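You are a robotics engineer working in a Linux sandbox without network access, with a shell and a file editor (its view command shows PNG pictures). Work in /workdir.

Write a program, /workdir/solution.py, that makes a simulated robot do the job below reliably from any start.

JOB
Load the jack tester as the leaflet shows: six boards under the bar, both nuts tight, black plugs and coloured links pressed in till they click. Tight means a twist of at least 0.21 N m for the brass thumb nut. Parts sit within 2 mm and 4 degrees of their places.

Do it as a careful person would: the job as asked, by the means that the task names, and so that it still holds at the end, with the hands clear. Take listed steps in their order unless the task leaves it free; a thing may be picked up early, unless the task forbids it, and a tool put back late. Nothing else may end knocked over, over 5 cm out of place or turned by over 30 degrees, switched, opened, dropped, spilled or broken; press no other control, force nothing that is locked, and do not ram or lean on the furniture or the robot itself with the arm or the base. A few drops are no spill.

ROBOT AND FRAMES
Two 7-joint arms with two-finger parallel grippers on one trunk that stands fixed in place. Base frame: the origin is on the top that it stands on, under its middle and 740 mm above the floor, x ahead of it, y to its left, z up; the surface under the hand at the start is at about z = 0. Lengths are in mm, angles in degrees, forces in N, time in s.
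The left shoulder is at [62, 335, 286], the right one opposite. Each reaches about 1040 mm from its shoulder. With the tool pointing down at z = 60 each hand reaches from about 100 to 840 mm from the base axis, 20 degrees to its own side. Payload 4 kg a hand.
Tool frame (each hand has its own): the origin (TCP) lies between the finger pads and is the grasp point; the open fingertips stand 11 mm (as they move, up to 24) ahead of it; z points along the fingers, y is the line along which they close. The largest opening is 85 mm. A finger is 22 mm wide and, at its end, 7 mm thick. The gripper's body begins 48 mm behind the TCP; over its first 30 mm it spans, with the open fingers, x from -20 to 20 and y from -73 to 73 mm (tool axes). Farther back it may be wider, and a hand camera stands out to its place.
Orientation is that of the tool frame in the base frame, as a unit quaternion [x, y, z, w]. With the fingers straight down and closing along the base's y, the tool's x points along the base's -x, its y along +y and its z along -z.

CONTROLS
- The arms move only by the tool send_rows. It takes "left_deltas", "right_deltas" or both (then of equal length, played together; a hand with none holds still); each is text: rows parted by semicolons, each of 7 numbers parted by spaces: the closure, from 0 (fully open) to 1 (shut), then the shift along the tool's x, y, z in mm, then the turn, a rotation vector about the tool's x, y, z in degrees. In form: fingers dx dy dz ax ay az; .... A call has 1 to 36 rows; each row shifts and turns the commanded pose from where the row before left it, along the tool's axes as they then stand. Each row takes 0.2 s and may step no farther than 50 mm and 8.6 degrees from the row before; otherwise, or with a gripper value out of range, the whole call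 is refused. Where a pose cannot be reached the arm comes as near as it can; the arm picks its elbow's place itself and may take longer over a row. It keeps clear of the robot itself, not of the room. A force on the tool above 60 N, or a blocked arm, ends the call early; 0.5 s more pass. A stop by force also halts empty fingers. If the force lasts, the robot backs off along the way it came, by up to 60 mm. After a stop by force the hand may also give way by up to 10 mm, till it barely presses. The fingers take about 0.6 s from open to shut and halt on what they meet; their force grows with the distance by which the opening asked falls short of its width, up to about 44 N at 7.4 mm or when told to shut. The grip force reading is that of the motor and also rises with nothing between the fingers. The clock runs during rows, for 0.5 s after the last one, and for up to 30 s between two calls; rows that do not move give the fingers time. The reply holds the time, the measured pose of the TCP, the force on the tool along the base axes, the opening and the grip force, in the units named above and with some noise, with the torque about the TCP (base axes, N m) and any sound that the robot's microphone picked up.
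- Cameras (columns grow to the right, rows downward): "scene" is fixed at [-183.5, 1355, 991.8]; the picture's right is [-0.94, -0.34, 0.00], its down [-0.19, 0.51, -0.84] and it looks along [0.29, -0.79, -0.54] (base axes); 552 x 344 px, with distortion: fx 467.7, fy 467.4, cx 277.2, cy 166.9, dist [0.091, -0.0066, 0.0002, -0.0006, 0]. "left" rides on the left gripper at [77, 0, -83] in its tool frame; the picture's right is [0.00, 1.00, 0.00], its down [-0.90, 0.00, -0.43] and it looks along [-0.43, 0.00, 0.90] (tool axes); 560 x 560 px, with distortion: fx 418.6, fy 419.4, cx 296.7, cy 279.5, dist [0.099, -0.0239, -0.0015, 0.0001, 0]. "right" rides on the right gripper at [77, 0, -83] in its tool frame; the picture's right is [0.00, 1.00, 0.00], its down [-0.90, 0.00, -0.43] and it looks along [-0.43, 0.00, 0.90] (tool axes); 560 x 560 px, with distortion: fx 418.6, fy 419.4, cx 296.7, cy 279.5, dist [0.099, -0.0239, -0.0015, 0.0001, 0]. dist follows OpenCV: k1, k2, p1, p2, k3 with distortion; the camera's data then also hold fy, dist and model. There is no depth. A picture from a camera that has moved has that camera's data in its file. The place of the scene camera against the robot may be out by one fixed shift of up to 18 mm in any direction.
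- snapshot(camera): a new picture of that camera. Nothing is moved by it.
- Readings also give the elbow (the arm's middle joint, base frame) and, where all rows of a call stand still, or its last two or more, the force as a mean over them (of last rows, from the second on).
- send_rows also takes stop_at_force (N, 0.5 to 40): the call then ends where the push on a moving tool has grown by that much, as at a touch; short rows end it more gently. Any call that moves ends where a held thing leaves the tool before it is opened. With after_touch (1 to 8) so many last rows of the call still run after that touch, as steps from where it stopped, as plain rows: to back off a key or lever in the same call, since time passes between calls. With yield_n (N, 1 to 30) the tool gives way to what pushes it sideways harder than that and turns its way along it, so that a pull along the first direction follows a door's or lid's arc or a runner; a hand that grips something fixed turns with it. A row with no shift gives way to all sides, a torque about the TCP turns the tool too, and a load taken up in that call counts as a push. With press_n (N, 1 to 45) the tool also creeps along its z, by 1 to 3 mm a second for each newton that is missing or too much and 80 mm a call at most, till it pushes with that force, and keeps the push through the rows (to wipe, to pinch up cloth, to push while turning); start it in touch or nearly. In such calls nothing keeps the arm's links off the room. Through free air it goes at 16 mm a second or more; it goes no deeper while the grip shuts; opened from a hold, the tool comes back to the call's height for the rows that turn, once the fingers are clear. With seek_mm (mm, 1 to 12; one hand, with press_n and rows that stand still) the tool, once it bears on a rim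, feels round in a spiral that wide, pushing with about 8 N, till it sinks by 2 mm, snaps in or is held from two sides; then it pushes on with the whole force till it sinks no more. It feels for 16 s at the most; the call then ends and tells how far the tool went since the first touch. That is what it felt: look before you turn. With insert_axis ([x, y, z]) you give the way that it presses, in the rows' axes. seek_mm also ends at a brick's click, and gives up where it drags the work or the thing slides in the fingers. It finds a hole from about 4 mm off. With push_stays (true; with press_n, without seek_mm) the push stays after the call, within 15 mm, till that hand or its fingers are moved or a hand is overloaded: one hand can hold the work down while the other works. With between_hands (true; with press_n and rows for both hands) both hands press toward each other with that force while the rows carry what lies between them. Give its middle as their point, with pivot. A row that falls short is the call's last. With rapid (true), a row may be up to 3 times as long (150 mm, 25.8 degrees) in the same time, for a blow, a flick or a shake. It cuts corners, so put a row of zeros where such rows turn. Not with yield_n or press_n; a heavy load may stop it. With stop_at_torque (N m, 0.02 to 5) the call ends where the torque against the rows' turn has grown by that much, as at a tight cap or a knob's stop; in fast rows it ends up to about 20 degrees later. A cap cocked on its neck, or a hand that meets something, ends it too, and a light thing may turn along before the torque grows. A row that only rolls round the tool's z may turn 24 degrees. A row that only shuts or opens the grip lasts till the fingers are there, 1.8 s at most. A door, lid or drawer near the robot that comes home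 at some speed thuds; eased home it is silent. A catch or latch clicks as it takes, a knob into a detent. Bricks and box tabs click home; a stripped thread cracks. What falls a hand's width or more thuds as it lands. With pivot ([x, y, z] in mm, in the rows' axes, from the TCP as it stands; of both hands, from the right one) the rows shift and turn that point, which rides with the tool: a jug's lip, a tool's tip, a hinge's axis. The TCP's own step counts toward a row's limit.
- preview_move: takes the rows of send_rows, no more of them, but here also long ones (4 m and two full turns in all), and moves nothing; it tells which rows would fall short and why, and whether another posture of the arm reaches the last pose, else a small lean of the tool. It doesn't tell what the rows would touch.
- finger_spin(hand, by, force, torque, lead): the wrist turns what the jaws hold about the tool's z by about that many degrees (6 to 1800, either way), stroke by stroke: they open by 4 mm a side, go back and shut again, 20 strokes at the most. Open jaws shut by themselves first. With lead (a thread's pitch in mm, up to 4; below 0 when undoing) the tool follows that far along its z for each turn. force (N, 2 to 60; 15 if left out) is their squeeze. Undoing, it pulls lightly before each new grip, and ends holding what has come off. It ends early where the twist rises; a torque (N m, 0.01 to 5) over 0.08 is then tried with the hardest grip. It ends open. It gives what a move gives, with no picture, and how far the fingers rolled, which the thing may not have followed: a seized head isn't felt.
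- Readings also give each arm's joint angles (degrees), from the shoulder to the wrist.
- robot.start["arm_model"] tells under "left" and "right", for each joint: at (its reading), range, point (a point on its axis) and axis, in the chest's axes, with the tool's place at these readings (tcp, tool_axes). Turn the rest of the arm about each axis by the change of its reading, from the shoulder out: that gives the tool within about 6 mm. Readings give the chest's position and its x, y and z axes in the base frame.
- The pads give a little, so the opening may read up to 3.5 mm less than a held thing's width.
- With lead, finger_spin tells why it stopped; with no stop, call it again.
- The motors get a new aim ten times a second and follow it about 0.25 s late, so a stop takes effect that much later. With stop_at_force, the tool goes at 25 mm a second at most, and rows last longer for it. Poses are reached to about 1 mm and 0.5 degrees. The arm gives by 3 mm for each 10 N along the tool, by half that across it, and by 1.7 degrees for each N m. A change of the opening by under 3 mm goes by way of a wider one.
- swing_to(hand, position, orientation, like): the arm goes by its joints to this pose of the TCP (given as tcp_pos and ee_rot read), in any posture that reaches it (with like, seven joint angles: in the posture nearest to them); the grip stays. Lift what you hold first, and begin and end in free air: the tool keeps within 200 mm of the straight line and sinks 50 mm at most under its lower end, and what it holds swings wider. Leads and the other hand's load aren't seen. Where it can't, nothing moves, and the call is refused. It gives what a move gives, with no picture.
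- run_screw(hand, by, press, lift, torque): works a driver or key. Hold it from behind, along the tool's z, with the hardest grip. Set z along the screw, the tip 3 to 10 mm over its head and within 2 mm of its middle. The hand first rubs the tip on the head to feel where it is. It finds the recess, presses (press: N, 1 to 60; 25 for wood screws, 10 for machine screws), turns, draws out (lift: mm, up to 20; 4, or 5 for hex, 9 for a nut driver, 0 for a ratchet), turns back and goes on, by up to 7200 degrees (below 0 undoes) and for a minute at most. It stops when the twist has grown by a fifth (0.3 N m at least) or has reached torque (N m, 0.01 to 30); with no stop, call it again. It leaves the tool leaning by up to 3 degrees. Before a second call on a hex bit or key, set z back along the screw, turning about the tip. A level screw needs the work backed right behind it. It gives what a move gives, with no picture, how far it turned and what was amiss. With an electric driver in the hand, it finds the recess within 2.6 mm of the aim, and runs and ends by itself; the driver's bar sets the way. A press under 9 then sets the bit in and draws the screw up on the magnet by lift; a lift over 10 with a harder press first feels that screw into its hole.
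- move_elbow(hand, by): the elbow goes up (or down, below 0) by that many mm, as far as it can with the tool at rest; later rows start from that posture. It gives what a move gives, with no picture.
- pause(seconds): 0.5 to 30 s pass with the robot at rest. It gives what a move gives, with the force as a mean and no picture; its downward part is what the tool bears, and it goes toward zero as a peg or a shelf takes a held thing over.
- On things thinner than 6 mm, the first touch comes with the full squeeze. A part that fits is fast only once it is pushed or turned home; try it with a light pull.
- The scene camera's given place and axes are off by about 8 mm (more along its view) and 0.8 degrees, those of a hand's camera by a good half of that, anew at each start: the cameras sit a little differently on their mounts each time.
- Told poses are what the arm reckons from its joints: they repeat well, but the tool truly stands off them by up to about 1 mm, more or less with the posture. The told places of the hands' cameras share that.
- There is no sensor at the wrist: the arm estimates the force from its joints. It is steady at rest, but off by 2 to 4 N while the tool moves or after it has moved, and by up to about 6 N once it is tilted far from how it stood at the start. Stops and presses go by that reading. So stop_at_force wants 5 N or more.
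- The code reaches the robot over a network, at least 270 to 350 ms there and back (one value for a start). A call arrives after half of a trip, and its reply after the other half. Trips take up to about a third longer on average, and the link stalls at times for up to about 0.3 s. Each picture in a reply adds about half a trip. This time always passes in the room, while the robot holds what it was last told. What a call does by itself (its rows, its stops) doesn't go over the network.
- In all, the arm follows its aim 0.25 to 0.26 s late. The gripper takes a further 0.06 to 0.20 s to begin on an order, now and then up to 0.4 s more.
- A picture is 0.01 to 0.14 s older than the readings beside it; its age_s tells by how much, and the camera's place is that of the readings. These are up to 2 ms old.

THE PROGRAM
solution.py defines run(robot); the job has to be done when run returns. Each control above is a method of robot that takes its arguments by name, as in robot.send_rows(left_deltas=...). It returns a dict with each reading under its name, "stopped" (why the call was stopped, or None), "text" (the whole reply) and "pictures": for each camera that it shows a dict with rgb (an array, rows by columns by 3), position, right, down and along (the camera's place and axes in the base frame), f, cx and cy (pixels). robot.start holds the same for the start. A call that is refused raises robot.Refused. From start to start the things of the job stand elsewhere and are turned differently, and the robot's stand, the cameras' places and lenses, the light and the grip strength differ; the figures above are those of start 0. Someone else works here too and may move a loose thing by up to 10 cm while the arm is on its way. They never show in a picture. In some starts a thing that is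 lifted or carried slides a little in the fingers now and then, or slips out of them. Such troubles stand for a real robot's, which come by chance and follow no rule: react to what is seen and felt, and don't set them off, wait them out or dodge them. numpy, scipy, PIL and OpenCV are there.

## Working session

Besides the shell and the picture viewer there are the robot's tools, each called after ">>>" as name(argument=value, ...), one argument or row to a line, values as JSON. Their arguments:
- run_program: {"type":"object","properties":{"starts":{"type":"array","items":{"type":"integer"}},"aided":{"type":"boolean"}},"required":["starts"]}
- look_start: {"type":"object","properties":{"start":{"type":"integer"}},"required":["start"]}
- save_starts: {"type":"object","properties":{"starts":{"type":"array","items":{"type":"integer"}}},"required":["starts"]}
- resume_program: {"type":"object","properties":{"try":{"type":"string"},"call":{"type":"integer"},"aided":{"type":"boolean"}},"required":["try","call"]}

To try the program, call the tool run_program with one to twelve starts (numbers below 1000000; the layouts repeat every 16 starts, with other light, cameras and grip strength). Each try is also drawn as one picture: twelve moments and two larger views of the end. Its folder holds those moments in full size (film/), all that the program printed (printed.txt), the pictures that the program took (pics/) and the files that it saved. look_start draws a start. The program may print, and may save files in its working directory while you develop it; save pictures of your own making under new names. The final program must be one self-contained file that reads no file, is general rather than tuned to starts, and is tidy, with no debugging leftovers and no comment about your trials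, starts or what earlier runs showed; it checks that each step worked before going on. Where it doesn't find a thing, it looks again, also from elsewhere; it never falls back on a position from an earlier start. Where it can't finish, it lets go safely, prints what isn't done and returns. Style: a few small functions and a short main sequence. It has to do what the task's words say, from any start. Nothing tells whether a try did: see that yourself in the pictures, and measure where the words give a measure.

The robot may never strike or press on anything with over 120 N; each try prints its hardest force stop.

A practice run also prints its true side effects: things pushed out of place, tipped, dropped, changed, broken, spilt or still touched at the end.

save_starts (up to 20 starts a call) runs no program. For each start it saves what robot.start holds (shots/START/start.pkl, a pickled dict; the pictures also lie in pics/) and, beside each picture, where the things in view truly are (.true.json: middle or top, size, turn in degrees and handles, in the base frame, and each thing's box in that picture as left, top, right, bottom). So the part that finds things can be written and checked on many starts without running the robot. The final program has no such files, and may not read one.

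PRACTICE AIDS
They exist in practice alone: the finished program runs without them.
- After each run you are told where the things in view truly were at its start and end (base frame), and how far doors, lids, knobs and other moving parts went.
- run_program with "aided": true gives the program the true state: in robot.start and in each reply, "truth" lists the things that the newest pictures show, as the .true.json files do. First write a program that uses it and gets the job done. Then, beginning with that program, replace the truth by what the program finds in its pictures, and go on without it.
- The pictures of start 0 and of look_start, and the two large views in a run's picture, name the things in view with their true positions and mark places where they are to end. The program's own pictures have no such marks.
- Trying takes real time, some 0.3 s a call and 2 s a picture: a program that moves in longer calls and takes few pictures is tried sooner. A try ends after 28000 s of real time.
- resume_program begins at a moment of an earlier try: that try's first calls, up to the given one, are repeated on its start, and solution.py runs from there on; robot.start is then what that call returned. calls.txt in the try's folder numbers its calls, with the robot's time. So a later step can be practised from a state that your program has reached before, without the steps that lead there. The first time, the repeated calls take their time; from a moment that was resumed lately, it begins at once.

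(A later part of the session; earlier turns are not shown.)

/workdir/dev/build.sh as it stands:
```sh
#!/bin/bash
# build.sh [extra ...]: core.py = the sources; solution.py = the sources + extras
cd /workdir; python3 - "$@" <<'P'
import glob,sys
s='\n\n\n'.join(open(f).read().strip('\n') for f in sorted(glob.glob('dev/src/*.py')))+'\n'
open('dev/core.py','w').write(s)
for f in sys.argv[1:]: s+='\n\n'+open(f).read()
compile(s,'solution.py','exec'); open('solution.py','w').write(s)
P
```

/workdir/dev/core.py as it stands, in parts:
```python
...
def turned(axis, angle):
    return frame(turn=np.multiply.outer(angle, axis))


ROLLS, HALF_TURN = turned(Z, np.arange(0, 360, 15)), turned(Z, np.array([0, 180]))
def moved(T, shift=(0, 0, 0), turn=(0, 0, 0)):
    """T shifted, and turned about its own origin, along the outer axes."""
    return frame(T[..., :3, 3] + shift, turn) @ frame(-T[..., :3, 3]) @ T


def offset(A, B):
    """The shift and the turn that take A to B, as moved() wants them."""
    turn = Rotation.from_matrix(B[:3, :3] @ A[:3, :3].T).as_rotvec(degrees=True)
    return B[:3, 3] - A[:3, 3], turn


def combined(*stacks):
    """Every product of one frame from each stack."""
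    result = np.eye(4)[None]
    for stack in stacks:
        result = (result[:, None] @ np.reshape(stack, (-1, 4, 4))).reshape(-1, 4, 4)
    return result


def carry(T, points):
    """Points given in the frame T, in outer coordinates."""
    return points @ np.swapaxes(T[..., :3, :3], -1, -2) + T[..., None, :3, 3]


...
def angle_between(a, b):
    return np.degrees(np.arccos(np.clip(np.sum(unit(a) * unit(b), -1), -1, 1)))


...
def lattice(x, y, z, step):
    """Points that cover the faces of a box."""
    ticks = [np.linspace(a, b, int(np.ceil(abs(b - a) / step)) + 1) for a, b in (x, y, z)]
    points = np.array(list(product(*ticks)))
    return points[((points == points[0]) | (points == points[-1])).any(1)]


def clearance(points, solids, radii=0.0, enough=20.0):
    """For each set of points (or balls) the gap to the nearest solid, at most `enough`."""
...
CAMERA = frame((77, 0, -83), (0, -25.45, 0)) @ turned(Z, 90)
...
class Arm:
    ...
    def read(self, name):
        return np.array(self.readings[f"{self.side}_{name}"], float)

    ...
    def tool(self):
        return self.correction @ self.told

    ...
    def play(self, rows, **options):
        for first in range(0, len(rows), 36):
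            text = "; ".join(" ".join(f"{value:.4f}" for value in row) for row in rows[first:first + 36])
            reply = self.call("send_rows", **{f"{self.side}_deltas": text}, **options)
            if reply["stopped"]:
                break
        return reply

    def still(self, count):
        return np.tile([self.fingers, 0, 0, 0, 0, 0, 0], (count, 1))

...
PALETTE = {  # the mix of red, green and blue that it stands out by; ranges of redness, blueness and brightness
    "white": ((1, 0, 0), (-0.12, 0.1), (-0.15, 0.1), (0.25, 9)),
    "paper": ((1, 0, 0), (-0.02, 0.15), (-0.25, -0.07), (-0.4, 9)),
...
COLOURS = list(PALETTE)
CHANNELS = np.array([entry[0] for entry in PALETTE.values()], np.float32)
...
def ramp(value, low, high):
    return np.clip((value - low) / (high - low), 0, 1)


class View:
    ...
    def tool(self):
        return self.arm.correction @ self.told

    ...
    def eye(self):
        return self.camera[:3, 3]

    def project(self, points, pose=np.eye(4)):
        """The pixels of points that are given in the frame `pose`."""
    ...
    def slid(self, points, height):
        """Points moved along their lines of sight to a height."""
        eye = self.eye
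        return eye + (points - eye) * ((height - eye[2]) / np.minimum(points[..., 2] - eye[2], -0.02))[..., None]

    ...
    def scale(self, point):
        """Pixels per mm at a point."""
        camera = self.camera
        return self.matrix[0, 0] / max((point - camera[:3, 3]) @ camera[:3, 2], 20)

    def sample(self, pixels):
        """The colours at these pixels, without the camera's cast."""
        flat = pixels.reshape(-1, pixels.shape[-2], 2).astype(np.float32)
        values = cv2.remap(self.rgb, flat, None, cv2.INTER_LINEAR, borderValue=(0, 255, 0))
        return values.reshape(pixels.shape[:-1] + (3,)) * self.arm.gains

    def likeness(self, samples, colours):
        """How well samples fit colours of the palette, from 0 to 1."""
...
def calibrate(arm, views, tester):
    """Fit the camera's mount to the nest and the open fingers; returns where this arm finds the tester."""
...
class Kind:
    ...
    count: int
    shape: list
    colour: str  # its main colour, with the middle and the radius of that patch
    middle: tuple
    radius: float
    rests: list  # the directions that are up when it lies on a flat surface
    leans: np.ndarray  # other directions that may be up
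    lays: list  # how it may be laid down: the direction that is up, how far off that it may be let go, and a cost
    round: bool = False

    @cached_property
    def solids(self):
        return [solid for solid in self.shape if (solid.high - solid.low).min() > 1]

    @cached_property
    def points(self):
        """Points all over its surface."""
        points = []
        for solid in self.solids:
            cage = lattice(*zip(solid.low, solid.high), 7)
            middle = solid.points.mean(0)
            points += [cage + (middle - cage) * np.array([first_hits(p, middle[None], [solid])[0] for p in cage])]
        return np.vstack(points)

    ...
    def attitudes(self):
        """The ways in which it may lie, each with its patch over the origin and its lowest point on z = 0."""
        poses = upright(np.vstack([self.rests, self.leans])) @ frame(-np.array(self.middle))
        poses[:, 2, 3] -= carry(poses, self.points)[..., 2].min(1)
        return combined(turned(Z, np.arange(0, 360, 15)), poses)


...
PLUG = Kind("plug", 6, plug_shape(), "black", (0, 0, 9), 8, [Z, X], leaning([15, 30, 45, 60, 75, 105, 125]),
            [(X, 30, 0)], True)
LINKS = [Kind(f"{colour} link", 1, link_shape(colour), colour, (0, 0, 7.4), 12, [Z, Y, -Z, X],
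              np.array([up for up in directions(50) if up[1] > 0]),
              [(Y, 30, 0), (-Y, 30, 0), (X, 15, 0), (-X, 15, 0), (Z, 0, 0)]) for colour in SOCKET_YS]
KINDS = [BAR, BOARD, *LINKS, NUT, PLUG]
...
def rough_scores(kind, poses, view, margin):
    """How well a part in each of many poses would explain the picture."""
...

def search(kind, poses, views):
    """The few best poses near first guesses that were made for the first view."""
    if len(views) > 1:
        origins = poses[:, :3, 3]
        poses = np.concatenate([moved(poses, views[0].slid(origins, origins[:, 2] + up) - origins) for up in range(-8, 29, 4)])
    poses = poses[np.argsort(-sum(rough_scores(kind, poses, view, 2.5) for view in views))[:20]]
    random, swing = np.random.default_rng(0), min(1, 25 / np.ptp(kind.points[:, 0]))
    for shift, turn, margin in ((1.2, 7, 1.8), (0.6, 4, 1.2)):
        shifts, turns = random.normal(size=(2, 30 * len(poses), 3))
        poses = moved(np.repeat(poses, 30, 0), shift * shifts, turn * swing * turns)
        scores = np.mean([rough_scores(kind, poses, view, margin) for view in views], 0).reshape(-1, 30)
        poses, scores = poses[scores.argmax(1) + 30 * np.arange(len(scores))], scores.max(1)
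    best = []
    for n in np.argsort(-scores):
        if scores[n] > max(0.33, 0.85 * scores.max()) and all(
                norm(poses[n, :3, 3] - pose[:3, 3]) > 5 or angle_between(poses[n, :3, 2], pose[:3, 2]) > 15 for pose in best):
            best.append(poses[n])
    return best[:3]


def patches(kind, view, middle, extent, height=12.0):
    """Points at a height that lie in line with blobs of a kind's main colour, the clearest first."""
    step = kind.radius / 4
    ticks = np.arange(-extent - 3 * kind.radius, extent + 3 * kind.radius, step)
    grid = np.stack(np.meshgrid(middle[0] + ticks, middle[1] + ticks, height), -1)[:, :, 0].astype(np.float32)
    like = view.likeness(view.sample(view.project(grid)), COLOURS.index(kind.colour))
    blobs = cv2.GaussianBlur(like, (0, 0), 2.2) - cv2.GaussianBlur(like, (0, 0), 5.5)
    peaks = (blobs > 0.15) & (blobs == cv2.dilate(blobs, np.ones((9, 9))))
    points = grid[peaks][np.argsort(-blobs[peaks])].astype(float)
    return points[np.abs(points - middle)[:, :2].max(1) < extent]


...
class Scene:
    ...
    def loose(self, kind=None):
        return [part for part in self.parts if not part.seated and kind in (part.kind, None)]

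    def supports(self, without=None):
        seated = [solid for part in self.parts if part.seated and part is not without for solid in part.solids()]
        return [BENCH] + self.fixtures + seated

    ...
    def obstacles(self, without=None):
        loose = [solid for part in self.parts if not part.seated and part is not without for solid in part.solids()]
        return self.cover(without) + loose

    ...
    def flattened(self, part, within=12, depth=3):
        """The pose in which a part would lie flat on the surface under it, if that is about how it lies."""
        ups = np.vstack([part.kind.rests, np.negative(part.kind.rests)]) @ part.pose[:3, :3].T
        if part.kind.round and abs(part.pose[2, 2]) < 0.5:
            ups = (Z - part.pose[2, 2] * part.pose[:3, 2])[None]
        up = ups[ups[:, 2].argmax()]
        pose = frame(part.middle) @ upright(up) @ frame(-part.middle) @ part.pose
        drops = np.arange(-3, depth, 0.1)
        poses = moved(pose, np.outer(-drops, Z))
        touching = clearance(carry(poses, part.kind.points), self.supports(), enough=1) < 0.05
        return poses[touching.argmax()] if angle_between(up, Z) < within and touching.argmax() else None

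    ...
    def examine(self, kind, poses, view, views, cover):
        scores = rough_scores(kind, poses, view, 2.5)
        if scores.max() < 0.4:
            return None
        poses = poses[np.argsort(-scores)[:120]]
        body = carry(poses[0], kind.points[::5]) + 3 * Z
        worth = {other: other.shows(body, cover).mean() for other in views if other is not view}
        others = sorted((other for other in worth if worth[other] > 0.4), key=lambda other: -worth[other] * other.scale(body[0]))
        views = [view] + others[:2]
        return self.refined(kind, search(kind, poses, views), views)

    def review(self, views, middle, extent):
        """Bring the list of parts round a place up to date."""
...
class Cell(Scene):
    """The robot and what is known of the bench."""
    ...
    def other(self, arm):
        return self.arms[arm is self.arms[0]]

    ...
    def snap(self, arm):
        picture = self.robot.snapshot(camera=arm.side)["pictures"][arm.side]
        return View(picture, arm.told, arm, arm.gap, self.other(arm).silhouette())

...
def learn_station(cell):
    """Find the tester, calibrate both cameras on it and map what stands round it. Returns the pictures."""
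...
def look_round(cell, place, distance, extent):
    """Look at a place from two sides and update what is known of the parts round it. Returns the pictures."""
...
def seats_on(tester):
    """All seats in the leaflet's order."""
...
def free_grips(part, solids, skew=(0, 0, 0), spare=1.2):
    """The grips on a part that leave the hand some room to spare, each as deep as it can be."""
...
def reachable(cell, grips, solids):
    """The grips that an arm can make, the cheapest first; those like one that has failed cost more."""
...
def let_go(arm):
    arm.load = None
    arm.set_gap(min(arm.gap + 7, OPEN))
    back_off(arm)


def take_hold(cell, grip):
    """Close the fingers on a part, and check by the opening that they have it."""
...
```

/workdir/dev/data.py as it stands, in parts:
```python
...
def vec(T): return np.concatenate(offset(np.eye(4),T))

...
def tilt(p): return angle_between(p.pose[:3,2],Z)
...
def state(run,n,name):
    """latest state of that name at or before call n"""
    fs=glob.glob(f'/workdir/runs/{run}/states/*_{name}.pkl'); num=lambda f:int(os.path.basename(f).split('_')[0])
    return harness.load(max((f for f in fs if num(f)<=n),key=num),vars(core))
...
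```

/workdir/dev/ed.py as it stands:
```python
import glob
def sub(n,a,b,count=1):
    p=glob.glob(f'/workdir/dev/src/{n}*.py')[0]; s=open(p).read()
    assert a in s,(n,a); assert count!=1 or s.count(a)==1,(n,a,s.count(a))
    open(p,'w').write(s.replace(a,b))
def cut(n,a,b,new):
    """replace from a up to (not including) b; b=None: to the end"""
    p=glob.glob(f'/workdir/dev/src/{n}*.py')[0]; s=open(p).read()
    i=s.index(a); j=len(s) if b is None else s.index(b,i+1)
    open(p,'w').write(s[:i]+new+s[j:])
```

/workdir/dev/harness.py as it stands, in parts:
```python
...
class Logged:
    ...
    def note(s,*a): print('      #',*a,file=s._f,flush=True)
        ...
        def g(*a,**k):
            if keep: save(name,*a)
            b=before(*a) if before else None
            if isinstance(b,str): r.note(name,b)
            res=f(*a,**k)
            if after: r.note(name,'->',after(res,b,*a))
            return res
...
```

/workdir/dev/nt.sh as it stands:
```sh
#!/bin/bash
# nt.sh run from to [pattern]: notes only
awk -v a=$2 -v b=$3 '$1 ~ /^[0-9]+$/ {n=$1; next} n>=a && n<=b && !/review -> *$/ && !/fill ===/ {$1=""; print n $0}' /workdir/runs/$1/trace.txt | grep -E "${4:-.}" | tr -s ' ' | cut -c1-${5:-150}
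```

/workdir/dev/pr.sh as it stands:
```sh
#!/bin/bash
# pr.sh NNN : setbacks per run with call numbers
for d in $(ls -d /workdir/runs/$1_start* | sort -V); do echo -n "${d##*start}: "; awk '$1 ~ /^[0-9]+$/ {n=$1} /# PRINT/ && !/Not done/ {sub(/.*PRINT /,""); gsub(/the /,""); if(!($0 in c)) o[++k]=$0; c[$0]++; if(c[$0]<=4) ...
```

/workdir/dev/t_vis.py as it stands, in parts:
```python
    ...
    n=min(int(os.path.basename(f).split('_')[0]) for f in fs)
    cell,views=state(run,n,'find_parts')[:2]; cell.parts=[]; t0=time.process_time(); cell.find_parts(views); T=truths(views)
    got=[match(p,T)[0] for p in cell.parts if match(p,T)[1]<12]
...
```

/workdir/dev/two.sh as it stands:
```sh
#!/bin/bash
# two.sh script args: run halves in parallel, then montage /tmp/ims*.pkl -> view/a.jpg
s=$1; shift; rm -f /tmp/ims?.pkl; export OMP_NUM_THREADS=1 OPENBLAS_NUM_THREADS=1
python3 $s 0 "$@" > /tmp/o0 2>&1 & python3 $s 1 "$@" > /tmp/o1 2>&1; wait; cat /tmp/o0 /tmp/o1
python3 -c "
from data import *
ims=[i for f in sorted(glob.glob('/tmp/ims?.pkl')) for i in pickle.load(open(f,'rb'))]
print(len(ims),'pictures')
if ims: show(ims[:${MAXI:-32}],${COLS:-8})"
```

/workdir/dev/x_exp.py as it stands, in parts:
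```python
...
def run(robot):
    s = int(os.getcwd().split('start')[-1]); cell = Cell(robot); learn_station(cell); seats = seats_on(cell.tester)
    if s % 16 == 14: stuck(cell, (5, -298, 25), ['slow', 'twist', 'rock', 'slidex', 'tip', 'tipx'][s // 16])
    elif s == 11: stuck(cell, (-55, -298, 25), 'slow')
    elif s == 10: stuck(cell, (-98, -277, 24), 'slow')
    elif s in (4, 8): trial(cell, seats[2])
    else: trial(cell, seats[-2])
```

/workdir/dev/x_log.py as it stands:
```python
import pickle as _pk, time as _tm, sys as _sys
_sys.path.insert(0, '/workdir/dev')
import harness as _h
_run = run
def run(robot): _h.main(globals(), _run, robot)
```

```bash
cd /workdir/dev; python3 - <<'E'
from ed import *
sub(40,'''"white": ((1, 0, 0),''','''"white": ((1.8, 0, 0),''')
sub(50,"""    like = view.likeness(view.sample(view.project(grid)), COLOURS.index(kind.colour))
""","""    samples, colour = view.sample(view.project(grid)), COLOURS.index(kind.colour)
    round_about = cv2.blur(samples, (21, 21))
    contrast = (samples - round_about) @ CHANNELS[colour] / (round_about[..., 1] + 15)
    like = view.likeness(samples, colour) * (0.3 + 0.7 * ramp(contrast, 0, 0.15))
""")
cut(50,"def search(","def patches(",'''def climb(kind, poses, views, freedom):
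    """Poses improved by small random steps, the best first, and their scores. Freedom scales shifts and turns."""
    random, swing = np.random.default_rng(0), min(1, 25 / np.ptp(kind.points[:, 0]))
    for shift, turn, margin in ((1.2, 7, 1.8), (0.6, 4, 1.2)):
        steps = random.normal(size=(30 * len(poses), 6)) * freedom
        poses = moved(np.repeat(poses, 30, 0), shift * steps[:, :3], turn * swing * steps[:, 3:])
        scores = np.mean([rough_scores(kind, poses, view, margin) for view in views], 0).reshape(-1, 30)
        poses, scores = poses[scores.argmax(1) + 30 * np.arange(len(scores))], scores.max(1)
    return poses[np.argsort(-scores)], -np.sort(-scores)


def search(kind, poses, views):
    """The few best poses near first guesses that were made for the first view, one of them lying flat."""
    def likeliest(poses, count):
        return poses[np.argsort(-sum(rough_scores(kind, poses, view, 2.5) for view in views))[:count]]

    flat, origins = poses[(poses[:, 2, :3] @ np.transpose(kind.rests)).max(1) > 0.999], poses[:, :3, 3]
    if len(views) > 1:
        poses = np.concatenate([moved(poses, views[0].slid(origins, origins[:, 2] + up) - origins) for up in range(-8, 29, 4)])
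    poses, scores = climb(kind, likeliest(poses, 20), views, np.ones(6))
    best = []
    for pose in poses[scores > max(0.33, 0.85 * scores[0])]:
        if all(norm(pose[:3, 3] - other[:3, 3]) > 5 or angle_between(pose[:3, 2], other[:3, 2]) > 15 for other in best):
            best.append(pose)
    if best and len(flat):
        flat, flat_scores = climb(kind, likeliest(flat, 6), views, np.array([1.5, 1.5, 0, 0, 0, 1]))
        best = [flat[0]] * bool(flat_scores[0] > 0.7 * scores[0]) + best
    return best[:3]


''')
sub(50,"""        others = sorted((other for other in worth if worth[other] > 0.4), key=lambda other: -worth[other] * other.scale(body[0]))
""","""        others = sorted((other for other in worth if worth[other] > 0.4), key=lambda other: -worth[other] * other.merit(body[0]))
""")
sub(40,"""    def sample(self, pixels):""",'''    def merit(self, point):
        """How well the picture can show a point: near is good, and from straight above there is glare."""
        return self.scale(point) * (0.5 + ramp(angle_between(self.eye - point, Z), 10, 25))

    def sample(self, pixels):''')
E
./build.sh; cat >> data.py <<'E'
def recal(cell,views):
    for a in cell.arms:
        vs=sorted([v for v in views if v.arm is a],key=lambda v:v.n)[:3]; a.correction=np.eye(4); a.mount=CAMERA
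        a.correction=cell.tester@inv(calibrate(a,vs,cell.tester))
E
sed -i 's/cell.parts=\[\]; t0=/cell.parts=[]; recal(cell,views); t0=/' t_vis.py; ./two.sh t_vis.py 010
```

```text
010_start0 23s 18 MISS [] FALSE [('plug', [467, 116, 7], 0.54, 2)] off []
010_start11 28s 18 MISS [] FALSE [('plug', [322, -76, 5], 0.53, 1)] off []
010_start2 25s 18 MISS [] FALSE [] off [('board', 5), ('board', 3)]
010_start5 24s 18 MISS [] FALSE [] off []
010_start7 22s 18 MISS [('board', [272, 203, 15])] FALSE [] off []
010_start10 23s 17 MISS [] FALSE [('blue link', [124, -118, 21], 0.72, 3)] off [('plug', 3)]
010_start12 23s 17 MISS [('plug', [-21, -316, 7])] FALSE [('bar', [-86, -156, 18], 1.0, 1), ('blue link', [315, -497, 18], 1.0, 1)] off []
010_start14 21s 18 MISS [] FALSE [] off [('board', 4)]
010_start4 28s 17 MISS [('bar', [483, -160, 12])] FALSE [('blue link', [405, -221, 18], 0.9, 3)] off [('plug', 4)]
010_start6 26s 18 MISS [] FALSE [('yellow link', [-8, 609, 14], 0.76, 1), ('plug', [422, 584, 14], 0.55, 1)] off [('plug', 3), ('plug', 3)]
010_start8 19s 18 MISS [] FALSE [('plug', [320, -476, 4], 0.61, 3)] off [('blue link', 3)]
8 pictures
```

```bash
cd /workdir/dev; ./pr.sh 010 | cut -c1-520; grep -l "left the tool" ../runs/010*/trace.txt | while read f; do echo $f $(grep "left the tool" $f | awk '{print $1}' | head -8); done; ./nt.sh 010_start14 30 330 'PRINT|take |review' 130 | head -30
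```

```text
0: blue link did not go in x1 ( 700 ); no blue link is where one was expected x3 ( 714 744 774 ); no free way for left arm x2 ( 733 763 ); red link did not go in x1 ( 887 ); 
2: fingers did not get board x1 ( 123 ); no board is where one was expected x1 ( 131 ); no free way for right arm x6 ( 249 265 285 304 ); nut did not come tight x1 ( 448 ); nut slipped out of fingers x1 ( 458 ); no nut is where one was expected x1 ( 469 ); no loose nut is in sight x3 ( 518 568 616 ); no plug is where one was expected x4 ( 773 1135 1146 1170 ); plug did not go in x3 ( 934 1026 1122 ); 
4: no free way for left arm x36 ( 62 65 65 65 ); 
5: no free way for left arm x7 ( 331 334 334 334 ); blue link did not go in x1 ( 692 ); no blue link is where one was expected x1 ( 709 ); fingers did not get yellow link x1 ( 966 ); red link did not go in x1 ( 1069 ); no red link is where one was expected x1 ( 1083 ); no free way for right arm x1 ( 1111 ); 
6: no free way for right arm x1 ( 138 ); no loose board is in sight x3 ( 214 265 316 ); no board is where one was expected x1 ( 358 ); nut did not come tight x2 ( 462 575 ); nut slipped out of fingers x1 ( 477 ); no nut is where one was expected x4 ( 489 584 592 697 ); no loose nut is in sight x5 ( 640 748 796 844 ); no plug is where one was expected x3 ( 934 965 1019 ); plug slipped out of fingers x1 ( 1007 ); 
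7: no free way for left arm x6 ( 127 1030 1030 1030 ); no free way for right arm x2 ( 140 632 ); no loose board is in sight x6 ( 256 305 353 401 ); right arm met something on its way x1 ( 754 ); fingers did not get plug x2 ( 927 945 ); there is no room to grip plug x4 ( 931 949 953 957 ); blue link did not go in x1 ( 1027 ); 
8: fingers did not get board x1 ( 139 ); no board is where one was expected x1 ( 147 ); board did not go in x1 ( 229 ); bar did not go in x1 ( 363 ); no free way for left arm x17 ( 605 626 648 678 ); no plug is where one was expected x7 ( 661 735 787 816 ); yellow link did not go in x1 ( 1103 ); red link did not go in x4 ( 1227 1301 1371 1435 ); no free way for right arm x2 ( 1463 1466 ); 
10: no free way for right arm x18 ( 142 142 142 142 ); 
11: no free way for right arm x7 ( 162 281 281 281 ); board did not go in x1 ( 245 ); 
12: board did not go in x1 ( 149 ); no free way for left arm x10 ( 202 345 371 400 ); no nut is where one was expected x3 ( 358 385 413 ); no plug is where one was expected x1 ( 599 ); yellow link did not go in x1 ( 777 ); 
13: 
14: board slipped out of fingers x2 ( 141 273 ); no board is where one was expected x2 ( 257 284 ); board did not go in x1 ( 347 ); nut did not come tight x1 ( 553 ); nut slipped out of fingers x1 ( 568 ); no nut is where one was expected x1 ( 579 ); no loose nut is in sight x3 ( 627 676 724 ); plug slipped out of fingers x14 ( 736 758 781 817 ); no plug is where one was expected x14 ( 747 769 792 828 ); plug does not come free x5 ( 805 931 945 1128 ); blue link did not go in x2 ( 1269 1348 ); no blue link is where
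../runs/010_start14/trace.txt 141 273 568 736 758 781 817 843
../runs/010_start2/trace.txt 458 1124
../runs/010_start6/trace.txt 477 1007
44 take board[150,239,0]t0s0.89
71 take board[-174,230,0]t0s0.79
127 take board[-188,165,0]t0s0.57
141 PRINT the board slipped out of the fingers
148 take board[-19,255,6]t0s0.76
191 take board[124,392,0]t0s0.81
222 take board[-142,406,1]t1s0.89
253 review -> -board[-111,121,101]t0s0.00 +board[-187,163,0]t0s0.74
257 review -> +nut[47,2,40]t65s0.54
257 PRINT no board is where one was expected
261 take board[-187,163,2]t0s0.75
273 PRINT the board slipped out of the fingers
280 review -> -board[-67,50,104]t0s0.00 +board[-141,130,0]t0s0.76
284 review -> -nut[47,2,40]t65s0.54
284 PRINT no board is where one was expected
288 take board[-141,131,0]t0s0.67
```

```bash
cd /workdir/dev; cat > t_a.py <<'E'
import glob,re,numpy as np,collections
np.set_printoptions(precision=2,suppress=True,linewidth=200)
D=collections.defaultdict(list)
for f in glob.glob('../runs/010*/trace.txt'):
    s=int(re.findall(r'start(\d+)',f)[0]); skew=False
    for l in open(f):
        if l[0].isdigit(): n=int(l.split()[0])
        m=re.search(r'take_hold .* w(\d+) .*skew\[(.*?)\]',l)
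        if m: skew=np.abs(np.array(m[2].split(),float)).max()>3; w=int(m[1])
        m=re.search(r'measure_load -> (?:\w+ )??(board|bar|nut|plug|link) lean(\d+) nv(\d) s([\d.]+) \[(.*)\]',l)
        if m and not skew: D[m[1],w].append([s,n,int(m[2]),int(m[3]),float(m[4]),*map(float,m[5].split())])
for k,v in D.items():
    v=np.array(v); print(k,len(v),'nv1',(v[:,3]==1).sum(),'score pct',np.percentile(v[:,4],[0,5,25,50,90]),'|d| p90',np.percentile(np.abs(v[:,5:]),90,axis=0))
    for r in v[(np.abs(v[:,5:8]).max(1)>2.2)|(np.abs(v[:,8:]).max(1)>6)][:7]: print('    ',r)
E
python3 t_a.py
```

```text
('board', 11) 79 nv1 6 score pct [0.3  0.37 0.46 0.51 0.61] |d| p90 [1.   0.4  1.1  0.1  1.8  1.02]
     [ 4.   55.    0.    1.    0.44  2.4   0.1  -2.7   0.    2.2  -0.6 ]
('bar', 26) 11 nv1 0 score pct [0.67 0.68 0.71 0.78 0.79] |d| p90 [0.7 0.2 1.  0.1 0.9 0.1]
('nut', 28) 16 nv1 1 score pct [0.19 0.22 0.8  0.84 0.92] |d| p90 [1.4  0.35 1.5  0.   1.85 0.  ]
('plug', 13) 47 nv1 0 score pct [0.21 0.36 0.51 0.56 0.67] |d| p90 [1.18 0.2  1.24 0.1  3.1  0.1 ]
     [  5.   616.    61.     2.     0.25  -0.1   -0.     0.3    0.    -6.2    0.1 ]
     [  2.   918.    65.     2.     0.68   0.6    0.2   -3.7    0.    -9.1    0.  ]
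('link', 13) 50 nv1 7 score pct [0.26 0.53 0.65 0.74 0.84] |d| p90 [0.7  0.2  0.81 0.1  2.92 0.1 ]
     [  14.   1474.     50.      2.      0.43    3.3     0.1     0.     -0.1     1.8    -0.  ]
('link', 33) 27 nv1 0 score pct [0.17 0.2  0.52 0.54 0.58] |d| p90 [0.64 0.2  1.56 0.1  1.26 0.1 ]
     [  14.   1331.     45.      2.      0.27    1.4     0.      2.8     0.1    -0.3    -0.  ]
```

```bash
cd /workdir/dev; cat > t_a.py <<'E'
from data import *
for s in (14,46,78,94):
    cell,views,mid,ext=state(f'011_start{s}',999,'review'); cell.review(views,mid,ext)
    print([(p.kind.name,vec(p.pose)[:3].round(1),tilt(p).round(),round(p.score,2)) for p in cell.loose(PLUG)])
E
python3 t_a.py; ./nt.sh 011_start3 0 70 'take_hold|measure'; sed -i "s/\['slow', 'twist', 'rock', 'slidex', 'tip', 'tipx'\]\[s \/\/ 16\]/{14: 'slidex', 30: 'twist', 46: 'rock', 78: 'tip', 94: 'tipx'}[s]/" x_exp.py; ./build.sh dev/x_exp.py dev/x_log.py
```

```text
[]
[]
[('plug', array([320.4, 196.4,  24.9]), np.float64(1.0), np.float64(0.72))]
[]
39 take_hold right w13 gap23 cost0.3 tilt1 skew[ 0. -0.] at[200.9 68.9 44.1]
55 measure_load -> yellow link lean0 nv2 s0.86 [-0.4 0.1 0.9 0.2 0.7 -0. ]
61 measure_load -> yellow link lean1 nv2 s0.84 [-0. -0.1 0.2 0. -0.1 -0. ]
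70 measure_load -> yellow link lean1 nv2 s0.91 [ 0.1 -0.2 -0. 0. 0.2 -0. ]
```

```bash
cd /workdir/dev; python3 - <<'E'
from ed import *
sub(50,"""    round: bool = False
""","""    round: bool = False
    pins: float = 0.0  # how deep it stands in the tray when upright
""")
sub(50,"""        return combined(turned(Z, np.arange(0, 360, 15)), poses)
""","""        poses[0, 2, 3] -= self.pins
        return combined(ROLLS, poses)
""")
sub(50,"[(X, 30, 0)], True)","[(X, 30, 0)], True, 13.5)")
sub(50,"(-X, 15, 0), (Z, 0, 0)]) for","(-X, 15, 0), (Z, 0, 0)], False, 15) for")
cut(50,"def search(","def patches(",'''def search(kind, poses, views):
    """The few best poses near first guesses that were made for the first view, the likeliest of them first."""
    def likeliest(poses, count):
        return poses[np.argsort(-sum(rough_scores(kind, poses, view, 2.5) for view in views))[:count]]

    free, origins = poses[:120], poses[:120, :3, 3]
    if len(views) > 1:
        free = np.concatenate([moved(free, views[0].slid(origins, origins[:, 2] + up) - origins) for up in range(-8, 29, 4)])
    free, scores = climb(kind, likeliest(free, 20), views, np.ones(6))
    best = []
    for pose in free[scores > max(0.33, 0.85 * scores[0])]:
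        if all(norm(pose[:3, 3] - other[:3, 3]) > 5 or angle_between(pose[:3, 2], other[:3, 2]) > 15 for other in best):
            best.append(pose)
    flats = [climb(kind, likeliest(poses[poses[:, 2, :3] @ up > 0.999][:100], 6), views, np.array([1.5, 1.5, 0, 0, 0, 1]))
             for up in kind.rests if best]
    return best[:2] + [flat[0] for flat, flat_scores in flats if flat_scores[0] > max(0.33, 0.6 * scores[0])]


''')
sub(50,"poses = poses[np.argsort(-scores)[:120]]","poses = poses[np.argsort(-scores)]")
sub(50,"""        touching = clearance(carry(poses, part.kind.points), self.supports(), enough=1) < 0.05
""","""        points = part.kind.points
        if pose[2, 2] > 0.99:
            points = points[points[:, 2] > points[:, 2].min() + part.kind.pins - 0.1]
        touching = clearance(carry(poses, points), self.supports(), enough=1) < 0.05
""")
E
./build.sh dev/x_exp.py dev/x_log.py; python3 t_a.py
```

```text
[('plug', array([320.3, 196.8,  25. ]), np.float64(1.0), np.float64(0.67))]
[('plug', array([319.5, 197. ,  24.7]), np.float64(1.0), np.float64(0.69))]
[('plug', array([320.5, 196.4,  24.8]), np.float64(1.0), np.float64(0.72))]
[('plug', array([320.3, 196.5,  23.8]), np.float64(0.0), np.float64(0.69))]
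```

```bash
cd /workdir/dev; python3 - <<'E'
from ed import *
sub(50,"""            cage = lattice(*zip(solid.low, solid.high), 7)
            middle = solid.points.mean(0)
""","""            middle = solid.points.mean(0)
            cage = np.vstack([lattice(*zip(solid.low, solid.high), 7), (*middle[:2], solid.low[2])])
""")
E
./build.sh dev/x_exp.py dev/x_log.py; python3 t_a.py
```

```text
[('plug', array([320.2, 196.7,  24.9]), np.float64(0.0), np.float64(0.67))]
[('plug', array([319.4, 197.1,  25.1]), np.float64(0.0), np.float64(0.68))]
[('plug', array([320.3, 196.5,  24.6]), np.float64(0.0), np.float64(0.71))]
[('plug', array([320.3, 196.5,  23.7]), np.float64(0.0), np.float64(0.7))]
```

>>> run_program(
  starts=[14,30,46,78],
  aided=true,
)

```text
start 14: the program ran to its end; ended at 105 s after 49 calls; force stops 0; side effects: none; picture: runs/012_start14/film.png
truly, at the start (base frame, mm): jack board middle [172.0, 901.0, 9.0], turned 77.0 degrees; jack board middle [127.0, 660.0, 9.0], turned -70.0 degrees; jack board middle [438.0, 887.0, 9.0], turned -175.0 degrees; jack board middle [141.0, 725.0, 9.0], turned 116.0 degrees; jack board middle [464.0, 734.0, 9.0], turned -1.0 degrees; jack board middle [295.0, 750.0, 15.0], turned -14.0 degrees; clamp bar middle [455.0, 495.0, 21.0], turned -90.0 degrees; brass thumb nut middle [209.0, 219.0, 11.0], turned -16.0 degrees; brass thumb nut middle [267.0, 159.0, 8.0], turned -113.0 degrees; black test plug middle [165.0, 559.0, 7.0], turned 84.0 degrees; black test plug middle [462.0, 251.0, 7.0], turned -62.0 degrees; black test plug middle [443.0, 122.0, 7.0], turned -63.0 degrees; black test plug middle [320.0, 197.0, 25.0], turned -100.0 degrees; red link plug middle [105.0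, 439.0, 20.0], turned -158.0 degrees; yellow link plug middle [128.0, 251.0, 20.0], turned -103.0 degrees; blue link plug middle [404.0, 488.0, 20.0], turned 63.0 degrees
truly, at the end (base frame, mm): jack board middle [172.0, 901.0, 9.0], turned 77.0 degrees; jack board middle [127.0, 660.0, 9.0], turned -70.0 degrees; jack board middle [438.0, 887.0, 9.0], turned -175.0 degrees; jack board middle [141.0, 725.0, 9.0], turned 116.0 degrees; jack board middle [464.0, 734.0, 9.0], turned -1.0 degrees; jack board middle [295.0, 750.0, 15.0], turned -14.0 degrees; clamp bar middle [455.0, 495.0, 21.0], turned -90.0 degrees; brass thumb nut middle [209.0, 219.0, 11.0], turned -16.0 degrees; brass thumb nut middle [267.0, 159.0, 8.0], turned -113.0 degrees; black test plug middle [165.0, 559.0, 7.0], turned 84.0 degrees; black test plug middle [462.0, 251.0, 7.0], turned -62.0 degrees; black test plug middle [382.0, 318.0, 7.0], turned 97.0 degrees; black test plug middle [443.0, 122.0, 7.0], turned -63.0 degrees; black test plug middle [327.0, 197.0, 25.0], turned -105.0 degrees; red link plug middle [105.0, 439.0, 20.0], turned -158.0 degrees; yellow link plug middle [128.0, 251.0, 20.0], turned -103.0 degrees
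real 74 s, cpu 4 s

start 30: the program ran to its end; ended at 142 s after 54 calls; force stops 0; side effects: none; picture: runs/012_start30/film.png
truly, at the start (base frame, mm): jack board middle [172.0, 901.0, 9.0], turned 77.0 degrees; jack board middle [127.0, 660.0, 9.0], turned -70.0 degrees; jack board middle [438.0, 887.0, 9.0], turned -175.0 degrees; jack board middle [141.0, 725.0, 9.0], turned 116.0 degrees; jack board middle [464.0, 734.0, 9.0], turned -1.0 degrees; jack board middle [295.0, 750.0, 15.0], turned -14.0 degrees; clamp bar middle [455.0, 495.0, 21.0], turned -90.0 degrees; brass thumb nut middle [209.0, 219.0, 11.0], turned -16.0 degrees; brass thumb nut middle [267.0, 159.0, 8.0], turned -113.0 degrees; black test plug middle [165.0, 559.0, 7.0], turned 84.0 degrees; black test plug middle [63.0, 223.0, 7.0], turned -38.0 degrees; black test plug middle [462.0, 251.0, 7.0], turned -62.0 degrees; black test plug middle [382.0, 318.0, 7.0], turned 97.0 degrees; black test plug middle [443.0, 122.0, 7.0], turned -63.0 degrees; black test plug middle [320.0, 197.0, 25.0], turned -100.0 degrees; yellow link plug middle [128.0, 251.0, 20.0], turned -103.0 degrees
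truly, at the end (base frame, mm): jack board middle [172.0, 901.0, 9.0], turned 77.0 degrees; jack board middle [438.0, 887.0, 9.0], turned -175.0 degrees; jack board middle [464.0, 734.0, 9.0], turned -1.0 degrees; jack board middle [295.0, 750.0, 15.0], turned -14.0 degrees; clamp bar middle [455.0, 495.0, 21.0], turned -90.0 degrees; brass thumb nut middle [209.0, 219.0, 11.0], turned -16.0 degrees; brass thumb nut middle [267.0, 159.0, 8.0], turned -113.0 degrees; black test plug middle [165.0, 559.0, 7.0], turned 84.0 degrees; black test plug middle [63.0, 223.0, 7.0], turned -38.0 degrees; black test plug middle [462.0, 251.0, 7.0], turned -62.0 degrees; black test plug middle [382.0, 318.0, 7.0], turned 97.0 degrees; black test plug middle [323.0, 197.0, 25.0], turned -80.0 degrees; red link plug middle [105.0, 439.0, 20.0], turned -158.0 degrees; yellow link plug middle [128.0, 251.0, 20.0], turned -103.0 degrees; blue link plug middle [404.0, 488.0, 20.0], turned 63.0 degrees; long black pawl middle [319.0, 112.0, 19.0], turned -50.0 degrees
real 97 s, cpu 3 s

start 46: the program ran to its end; ended at 113 s after 53 calls; force stops 0; side effects: none; picture: runs/012_start46/film.png
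truly, at the start (base frame, mm): jack board middle [172.0, 901.0, 9.0], turned 77.0 degrees; jack board middle [126.0, 660.0, 9.0], turned -70.0 degrees; jack board middle [438.0, 887.0, 9.0], turned -175.0 degrees; jack board middle [140.0, 725.0, 9.0], turned 116.0 degrees; jack board middle [464.0, 735.0, 9.0], turned 0.0 degrees; jack board middle [295.0, 750.0, 15.0], turned -14.0 degrees; clamp bar middle [455.0, 495.0, 21.0], turned -90.0 degrees; brass thumb nut middle [267.0, 159.0, 8.0], turned -113.0 degrees; black test plug middle [164.0, 559.0, 7.0], turned 84.0 degrees; black test plug middle [462.0, 251.0, 7.0], turned -62.0 degrees; black test plug middle [443.0, 122.0, 7.0], turned -63.0 degrees; black test plug middle [320.0, 197.0, 25.0], turned -100.0 degrees; blue link plug middle [404.0, 488.0, 20.0], turned 63.0 degrees; red crank handle middle [315.0, -23.0, 24.0], turned -90.0 degrees; black push rivet middle [370.0, 19.0, 12.0], turned -90.0 degrees; black push rivet middle [370.0, -23.0, 12.0], turned -90.0 degrees
truly, at the end (base frame, mm): jack board middle [172.0, 901.0, 9.0], turned 77.0 degrees; jack board middle [126.0, 660.0, 9.0], turned -70.0 degrees; jack board middle [438.0, 887.0, 9.0], turned -175.0 degrees; jack board middle [140.0, 725.0, 9.0], turned 116.0 degrees; jack board middle [464.0, 735.0, 9.0], turned 0.0 degrees; jack board middle [295.0, 750.0, 15.0], turned -14.0 degrees; clamp bar middle [455.0, 495.0, 21.0], turned -90.0 degrees; brass thumb nut middle [209.0, 219.0, 11.0], turned -16.0 degrees; brass thumb nut middle [267.0, 159.0, 8.0], turned -113.0 degrees; black test plug middle [164.0, 559.0, 7.0], turned 84.0 degrees; black test plug middle [63.0, 223.0, 7.0], turned -38.0 degrees; black test plug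 middle [462.0, 251.0, 7.0], turned -62.0 degrees; black test plug middle [382.0, 318.0, 7.0], turned 97.0 degrees; black test plug middle [443.0, 122.0, 7.0], turned -63.0 degrees; black test plug middle [324.0, 197.0, 26.0], turned -105.0 degrees; red link plug middle [105.0, 439.0, 20.0], turned -158.0 degrees
real 78 s, cpu 3 s

start 78: the program ran to its end; ended at 110 s after 54 calls; force stops 0; side effects: none; picture: runs/012_start78/film.png
truly, at the start (base frame, mm): jack board middle [172.0, 901.0, 9.0], turned 77.0 degrees; jack board middle [127.0, 660.0, 9.0], turned -70.0 degrees; jack board middle [438.0, 887.0, 9.0], turned -175.0 degrees; jack board middle [141.0, 725.0, 9.0], turned 116.0 degrees; jack board middle [464.0, 734.0, 9.0], turned -1.0 degrees; jack board middle [295.0, 750.0, 15.0], turned -14.0 degrees; clamp bar middle [455.0, 495.0, 21.0], turned -90.0 degrees; brass thumb nut middle [209.0, 219.0, 11.0], turned -16.0 degrees; brass thumb nut middle [267.0, 159.0, 8.0], turned -113.0 degrees; black test plug middle [165.0, 559.0, 7.0], turned 84.0 degrees; black test plug middle [63.0, 223.0, 7.0], turned -38.0 degrees; black test plug middle [462.0, 251.0, 7.0], turned -62.0 degrees; black test plug middle [382.0, 318.0, 7.0], turned 97.0 degrees; black test plug middle [443.0, 122.0, 7.0], turned -63.0 degrees; black test plug middle [320.0, 197.0, 25.0], turned -100.0 degrees; yellow link plug middle [128.0, 251.0, 20.0], turned -103.0 degrees
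truly, at the end (base frame, mm): jack board middle [172.0, 901.0, 9.0], turned 77.0 degrees; jack board middle [127.0, 660.0, 9.0], turned -70.0 degrees; jack board middle [438.0, 887.0, 9.0], turned -175.0 degrees; jack board middle [141.0, 725.0, 9.0], turned 116.0 degrees; jack board middle [464.0, 734.0, 9.0], turned -1.0 degrees; jack board middle [295.0, 750.0, 15.0], turned -14.0 degrees; clamp bar middle [455.0, 495.0, 21.0], turned -90.0 degrees; brass thumb nut middle [209.0, 219.0, 11.0], turned -16.0 degrees; brass thumb nut middle [267.0, 159.0, 8.0], turned -113.0 degrees; black test plug middle [165.0, 559.0, 7.0], turned 84.0 degrees; black test plug middle [63.0, 223.0, 7.0], turned -38.0 degrees; black test plug middle [382.0, 318.0, 7.0], turned 97.0 degrees; black test plug middle [443.0, 122.0, 7.0], turned -63.0 degrees; black test plug middle [317.0, 197.0, 25.0], turned -100.0 degrees; yellow link plug middle [128.0, 251.0, 20.0], turned -103.0 degrees; blue link plug middle [404.0, 488.0, 20.0], turned 63.0 degrees
real 76 s, cpu 4 s
```

```bash
cd /workdir/dev; for s in 14 30 46 78; do ./nt.sh 012_start$s 0 999 'LOG|take_hold'; grep -o 'gap=1[23].[0-9]/[0-9.]*' ../runs/012_start$s/trace.txt | head -1; done
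```

```text
23 take_hold right w13 gap23 cost0.5 tilt0 skew[-0. 0.] at[320.3 196.8 44.2]
30 LOG slidex1 [ 0.1 -0.3 0.3] F [-2.8 -1.3 2.2] gap 12.8 plug [-0. 0. 0.]
32 LOG slidex2 [ 0.3 -0.2 0.3] F [-4.5 -2. 1.4] gap 12.8 plug [-0. 0. 0.]
34 LOG slidex3 [1.2 0.1 0.5] F [-8.9 -1.5 -1.7] gap 12.8 plug [1. 0. 0.]
36 LOG slidex4 [ 2.2 -0.9 3.1] F [-12.5 -0.5 -0.6] gap 12.8 plug [2. 0. 0.]
38 LOG slidex5 [ 3.4 -0.3 4.3] F [-17.5 -3.5 -1.8] gap 12.8 plug [3. 0. 0.]
40 LOG slidex6 [ 4.2 -0.8 4.7] F [-22.9 -4.5 -1.2] gap 13.2 plug [4. 0. 0.]
42 LOG slidex7 [ 5.5 -0.9 4.9] F [-26.6 -6.2 -3.1] gap 13.2 plug [5. 0. 0.]
44 LOG slidex8 [ 8. -0.7 5.6] F [-30.4 -6.9 -5.9] gap 14.0 plug [7. 0. 0.]
46 LOG slidex9 [26.2 12.7 20.3] F [ 0.7 -0.4 -0.2] gap 0.0 plug [8. 0. 0.]
gap=12.8/37.4
24 take_hold right w13 gap23 cost0.8 tilt0 skew[ 0. -0.] at[319.4 197. 44.2]
35 LOG twist1 [-0.9 -0.1 0.5] F [ 0.5 3.4 -4.4] gap 12.8 plug [ 1. -0. 0.]
37 LOG twist2 [ 0.7 -0.2 4.3] F [ 0.2 1.9 -6.8] gap 12.8 plug [ 1. -0. 0.]
39 LOG twist3 [0.5 0.2 7.8] F [ 0.7 1.8 -7.9] gap 12.8 plug [ 1. -0. 0.]
41 LOG twist4 [ 0.6 -0.3 8.9] F [ 2.1 2.8 -5.4] gap 12.8 plug [ 1. -0. 0.]
43 LOG twist5 [-0. 0. 12.5] F [ 3.7 2.8 -8. ] gap 12.8 plug [ 1. -0. 0.]
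45 LOG twist6 [-2.2 -0.9 16.4] F [-2. -0.9 -2.4] gap 12.8 plug [ 2. -0. 0.]
47 LOG twist7 [ 0.5 -0.3 16.3] F [-2.3 -4.4 -0.3] gap 12.8 plug [ 3. -0. 0.]
49 LOG twist8 [ 0.3 0.1 20.2] F [-2.9 -1.5 -5.4] gap 12.8 plug [ 4. -0. 0.]
51 LOG twist9 [ 1.4 1.5 26.1] F [0.6 0.2 0.3] gap 0.0 plug [ 4. -0. 0.]
gap=12.8/41.0
23 take_hold right w13 gap23 cost0.7 tilt0 skew[-0. -0.] at[319.8 197.3 44.2]
34 LOG rock1 [-0.5 -0.2 0.5] F [-0.8 -3.1 0.1] gap 12.2 plug [ 0. -0. -0.]
36 LOG rock2 [-0.8 -0.2 3.8] F [ -3. 2.1 -11.7] gap 12.2 plug [ 0. -0. -0.]
38 LOG rock3 [1. 0.3 7.4] F [ 1.2 -3.4 -6.9] gap 13.0 plug [ 0. -0. -0.]
40 LOG rock4 [-0.4 0.2 9.8] F [ 0.1 3.9 -16.7] gap 13.0 plug [ 1. -0. -0.]
42 LOG rock5 [ 0.8 0. 13.3] F [ 0.6 0.7 -6.4] gap 12.2 plug [ 1. -0. -0.]
44 LOG rock6 [-0.3 -0.5 13.8] F [ 1.9 -5.7 -0.6] gap 12.2 plug [ 2. -0. -0.]
46 LOG rock7 [-1.1 -0.5 17.7] F [-3.2 -3.9 -8.2] gap 13.0 plug [ 2. -0. -0.]
48 LOG rock8 [ 0.1 -1. 19.5] F [-3.2 -1.8 -3.5] gap 12.2 plug [ 4. -0. 1.]
50 LOG rock9 [ 3.3 5.2 27.4] F [ 0.4 -0.1 -0.9] gap 0.0 plug [ 5. -0. 1.]
gap=12.2/44.5
25 take_hold right w13 gap23 cost0.7 tilt0 skew[-0. 0.] at[320.2 196.2 44.2]
33 LOG tip1 [ 2. -0.2 -0. ] F [-0.1 3.1 -4.7] gap 12.7 plug [-0. 1. 0.]
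35 LOG tip2 [4.1 0.4 2.1] F [-3.6 6. -7.4] gap 12.7 plug [-0. 1. 0.]
37 LOG tip3 [7.1 0.5 2.5] F [ -4.1 9.6 -10.4] gap 13.3 plug [-0. 1. 0.]
39 LOG tip4 [10.2 0.5 4.9] F [-0.8 4.7 -4.7] gap 13.3 plug [-1. 1. 0.]
41 LOG tip5 [12.6 0.9 6.3] F [ -2.2 14.4 -14.8] gap 12.7 plug [-1. 1. 0.]
43 LOG tip6 [13.8 0.3 5.3] F [ -8.3 17.5 -18.6] gap 13.3 plug [-1. 1. 0.]
45 LOG tip7 [15.3 0.9 5.8] F [ -6.2 11.5 -11.9] gap 13.3 plug [-1. 1. 0.]
47 LOG tip8 [18.8 0.2 4.7] F [-2.8 11.9 -5.9] gap 13.3 plug [-2. 1. 0.]
49 LOG tip9 [21.2 1.6 4.1] F [-12.4 0.3 -7.5] gap 12.4 plug [-2. 1. 0.]
51 LOG tip10 [24.6 0.3 12.5] F [-2.1 2.5 -0.1] gap 0.0 plug [-3. 1. 0.]
gap=12.7/23.6
```

```bash
cd /workdir/dev
cat > x_exp.py <<'E'
import os
def stuck(cell, rel, way, force):
    P = carry(cell.tester, np.array([rel], float))[0]
    look_round(cell, P + 15 * Z, 170, 60)
    part = min(cell.loose(PLUG), key=lambda p: norm(p.pose[:3, 3] - P)); solids = cell.obstacles(part)
    grips = reachable(cell, free_grips(part, solids), solids)
    grip = min(grips, key=lambda g: g.cost + angle_between(g.tool[:3, 2], -part.pose[:3, 2]) / 3 - 50 * abs(g.tool[:3, 1] @ X))
    take_hold(cell, grip); arm = grip.arm; T0 = arm.tool
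    def log(tag):
        v = cell.snap(arm); t = min((t for t in v.truth if t['name'] == 'black test plug'), key=lambda t: norm(t['centre'] - P))
        note('LOG', tag, np.concatenate(offset(T0, arm.tool)), 'F', arm.read('force'), 'gap', arm.gap, 'plug', np.subtract(t['centre'], part.pose[:3, 3]).round())
    for k in range(8):
        r = arm.play(arm.still(25), press_n=force, insert_axis=(way @ arm.tool[:3, :3]).tolist())
        log(r['stopped'])
    arm.shift(30 * Z, step=2, stop_at_force=25); log('lift')
    let_go(arm)

def run(robot):
    s = int(os.getcwd().split('start')[-1]); cell = Cell(robot); learn_station(cell); seats = seats_on(cell.tester)
    if s % 16 == 14: stuck(cell, (5, -298, 25), X, 22)
    elif s % 16 == 11: stuck(cell, (-55, -298, 25), -X, 22)
E
./build.sh dev/x_exp.py dev/x_log.py
```

```text
(no output)
```

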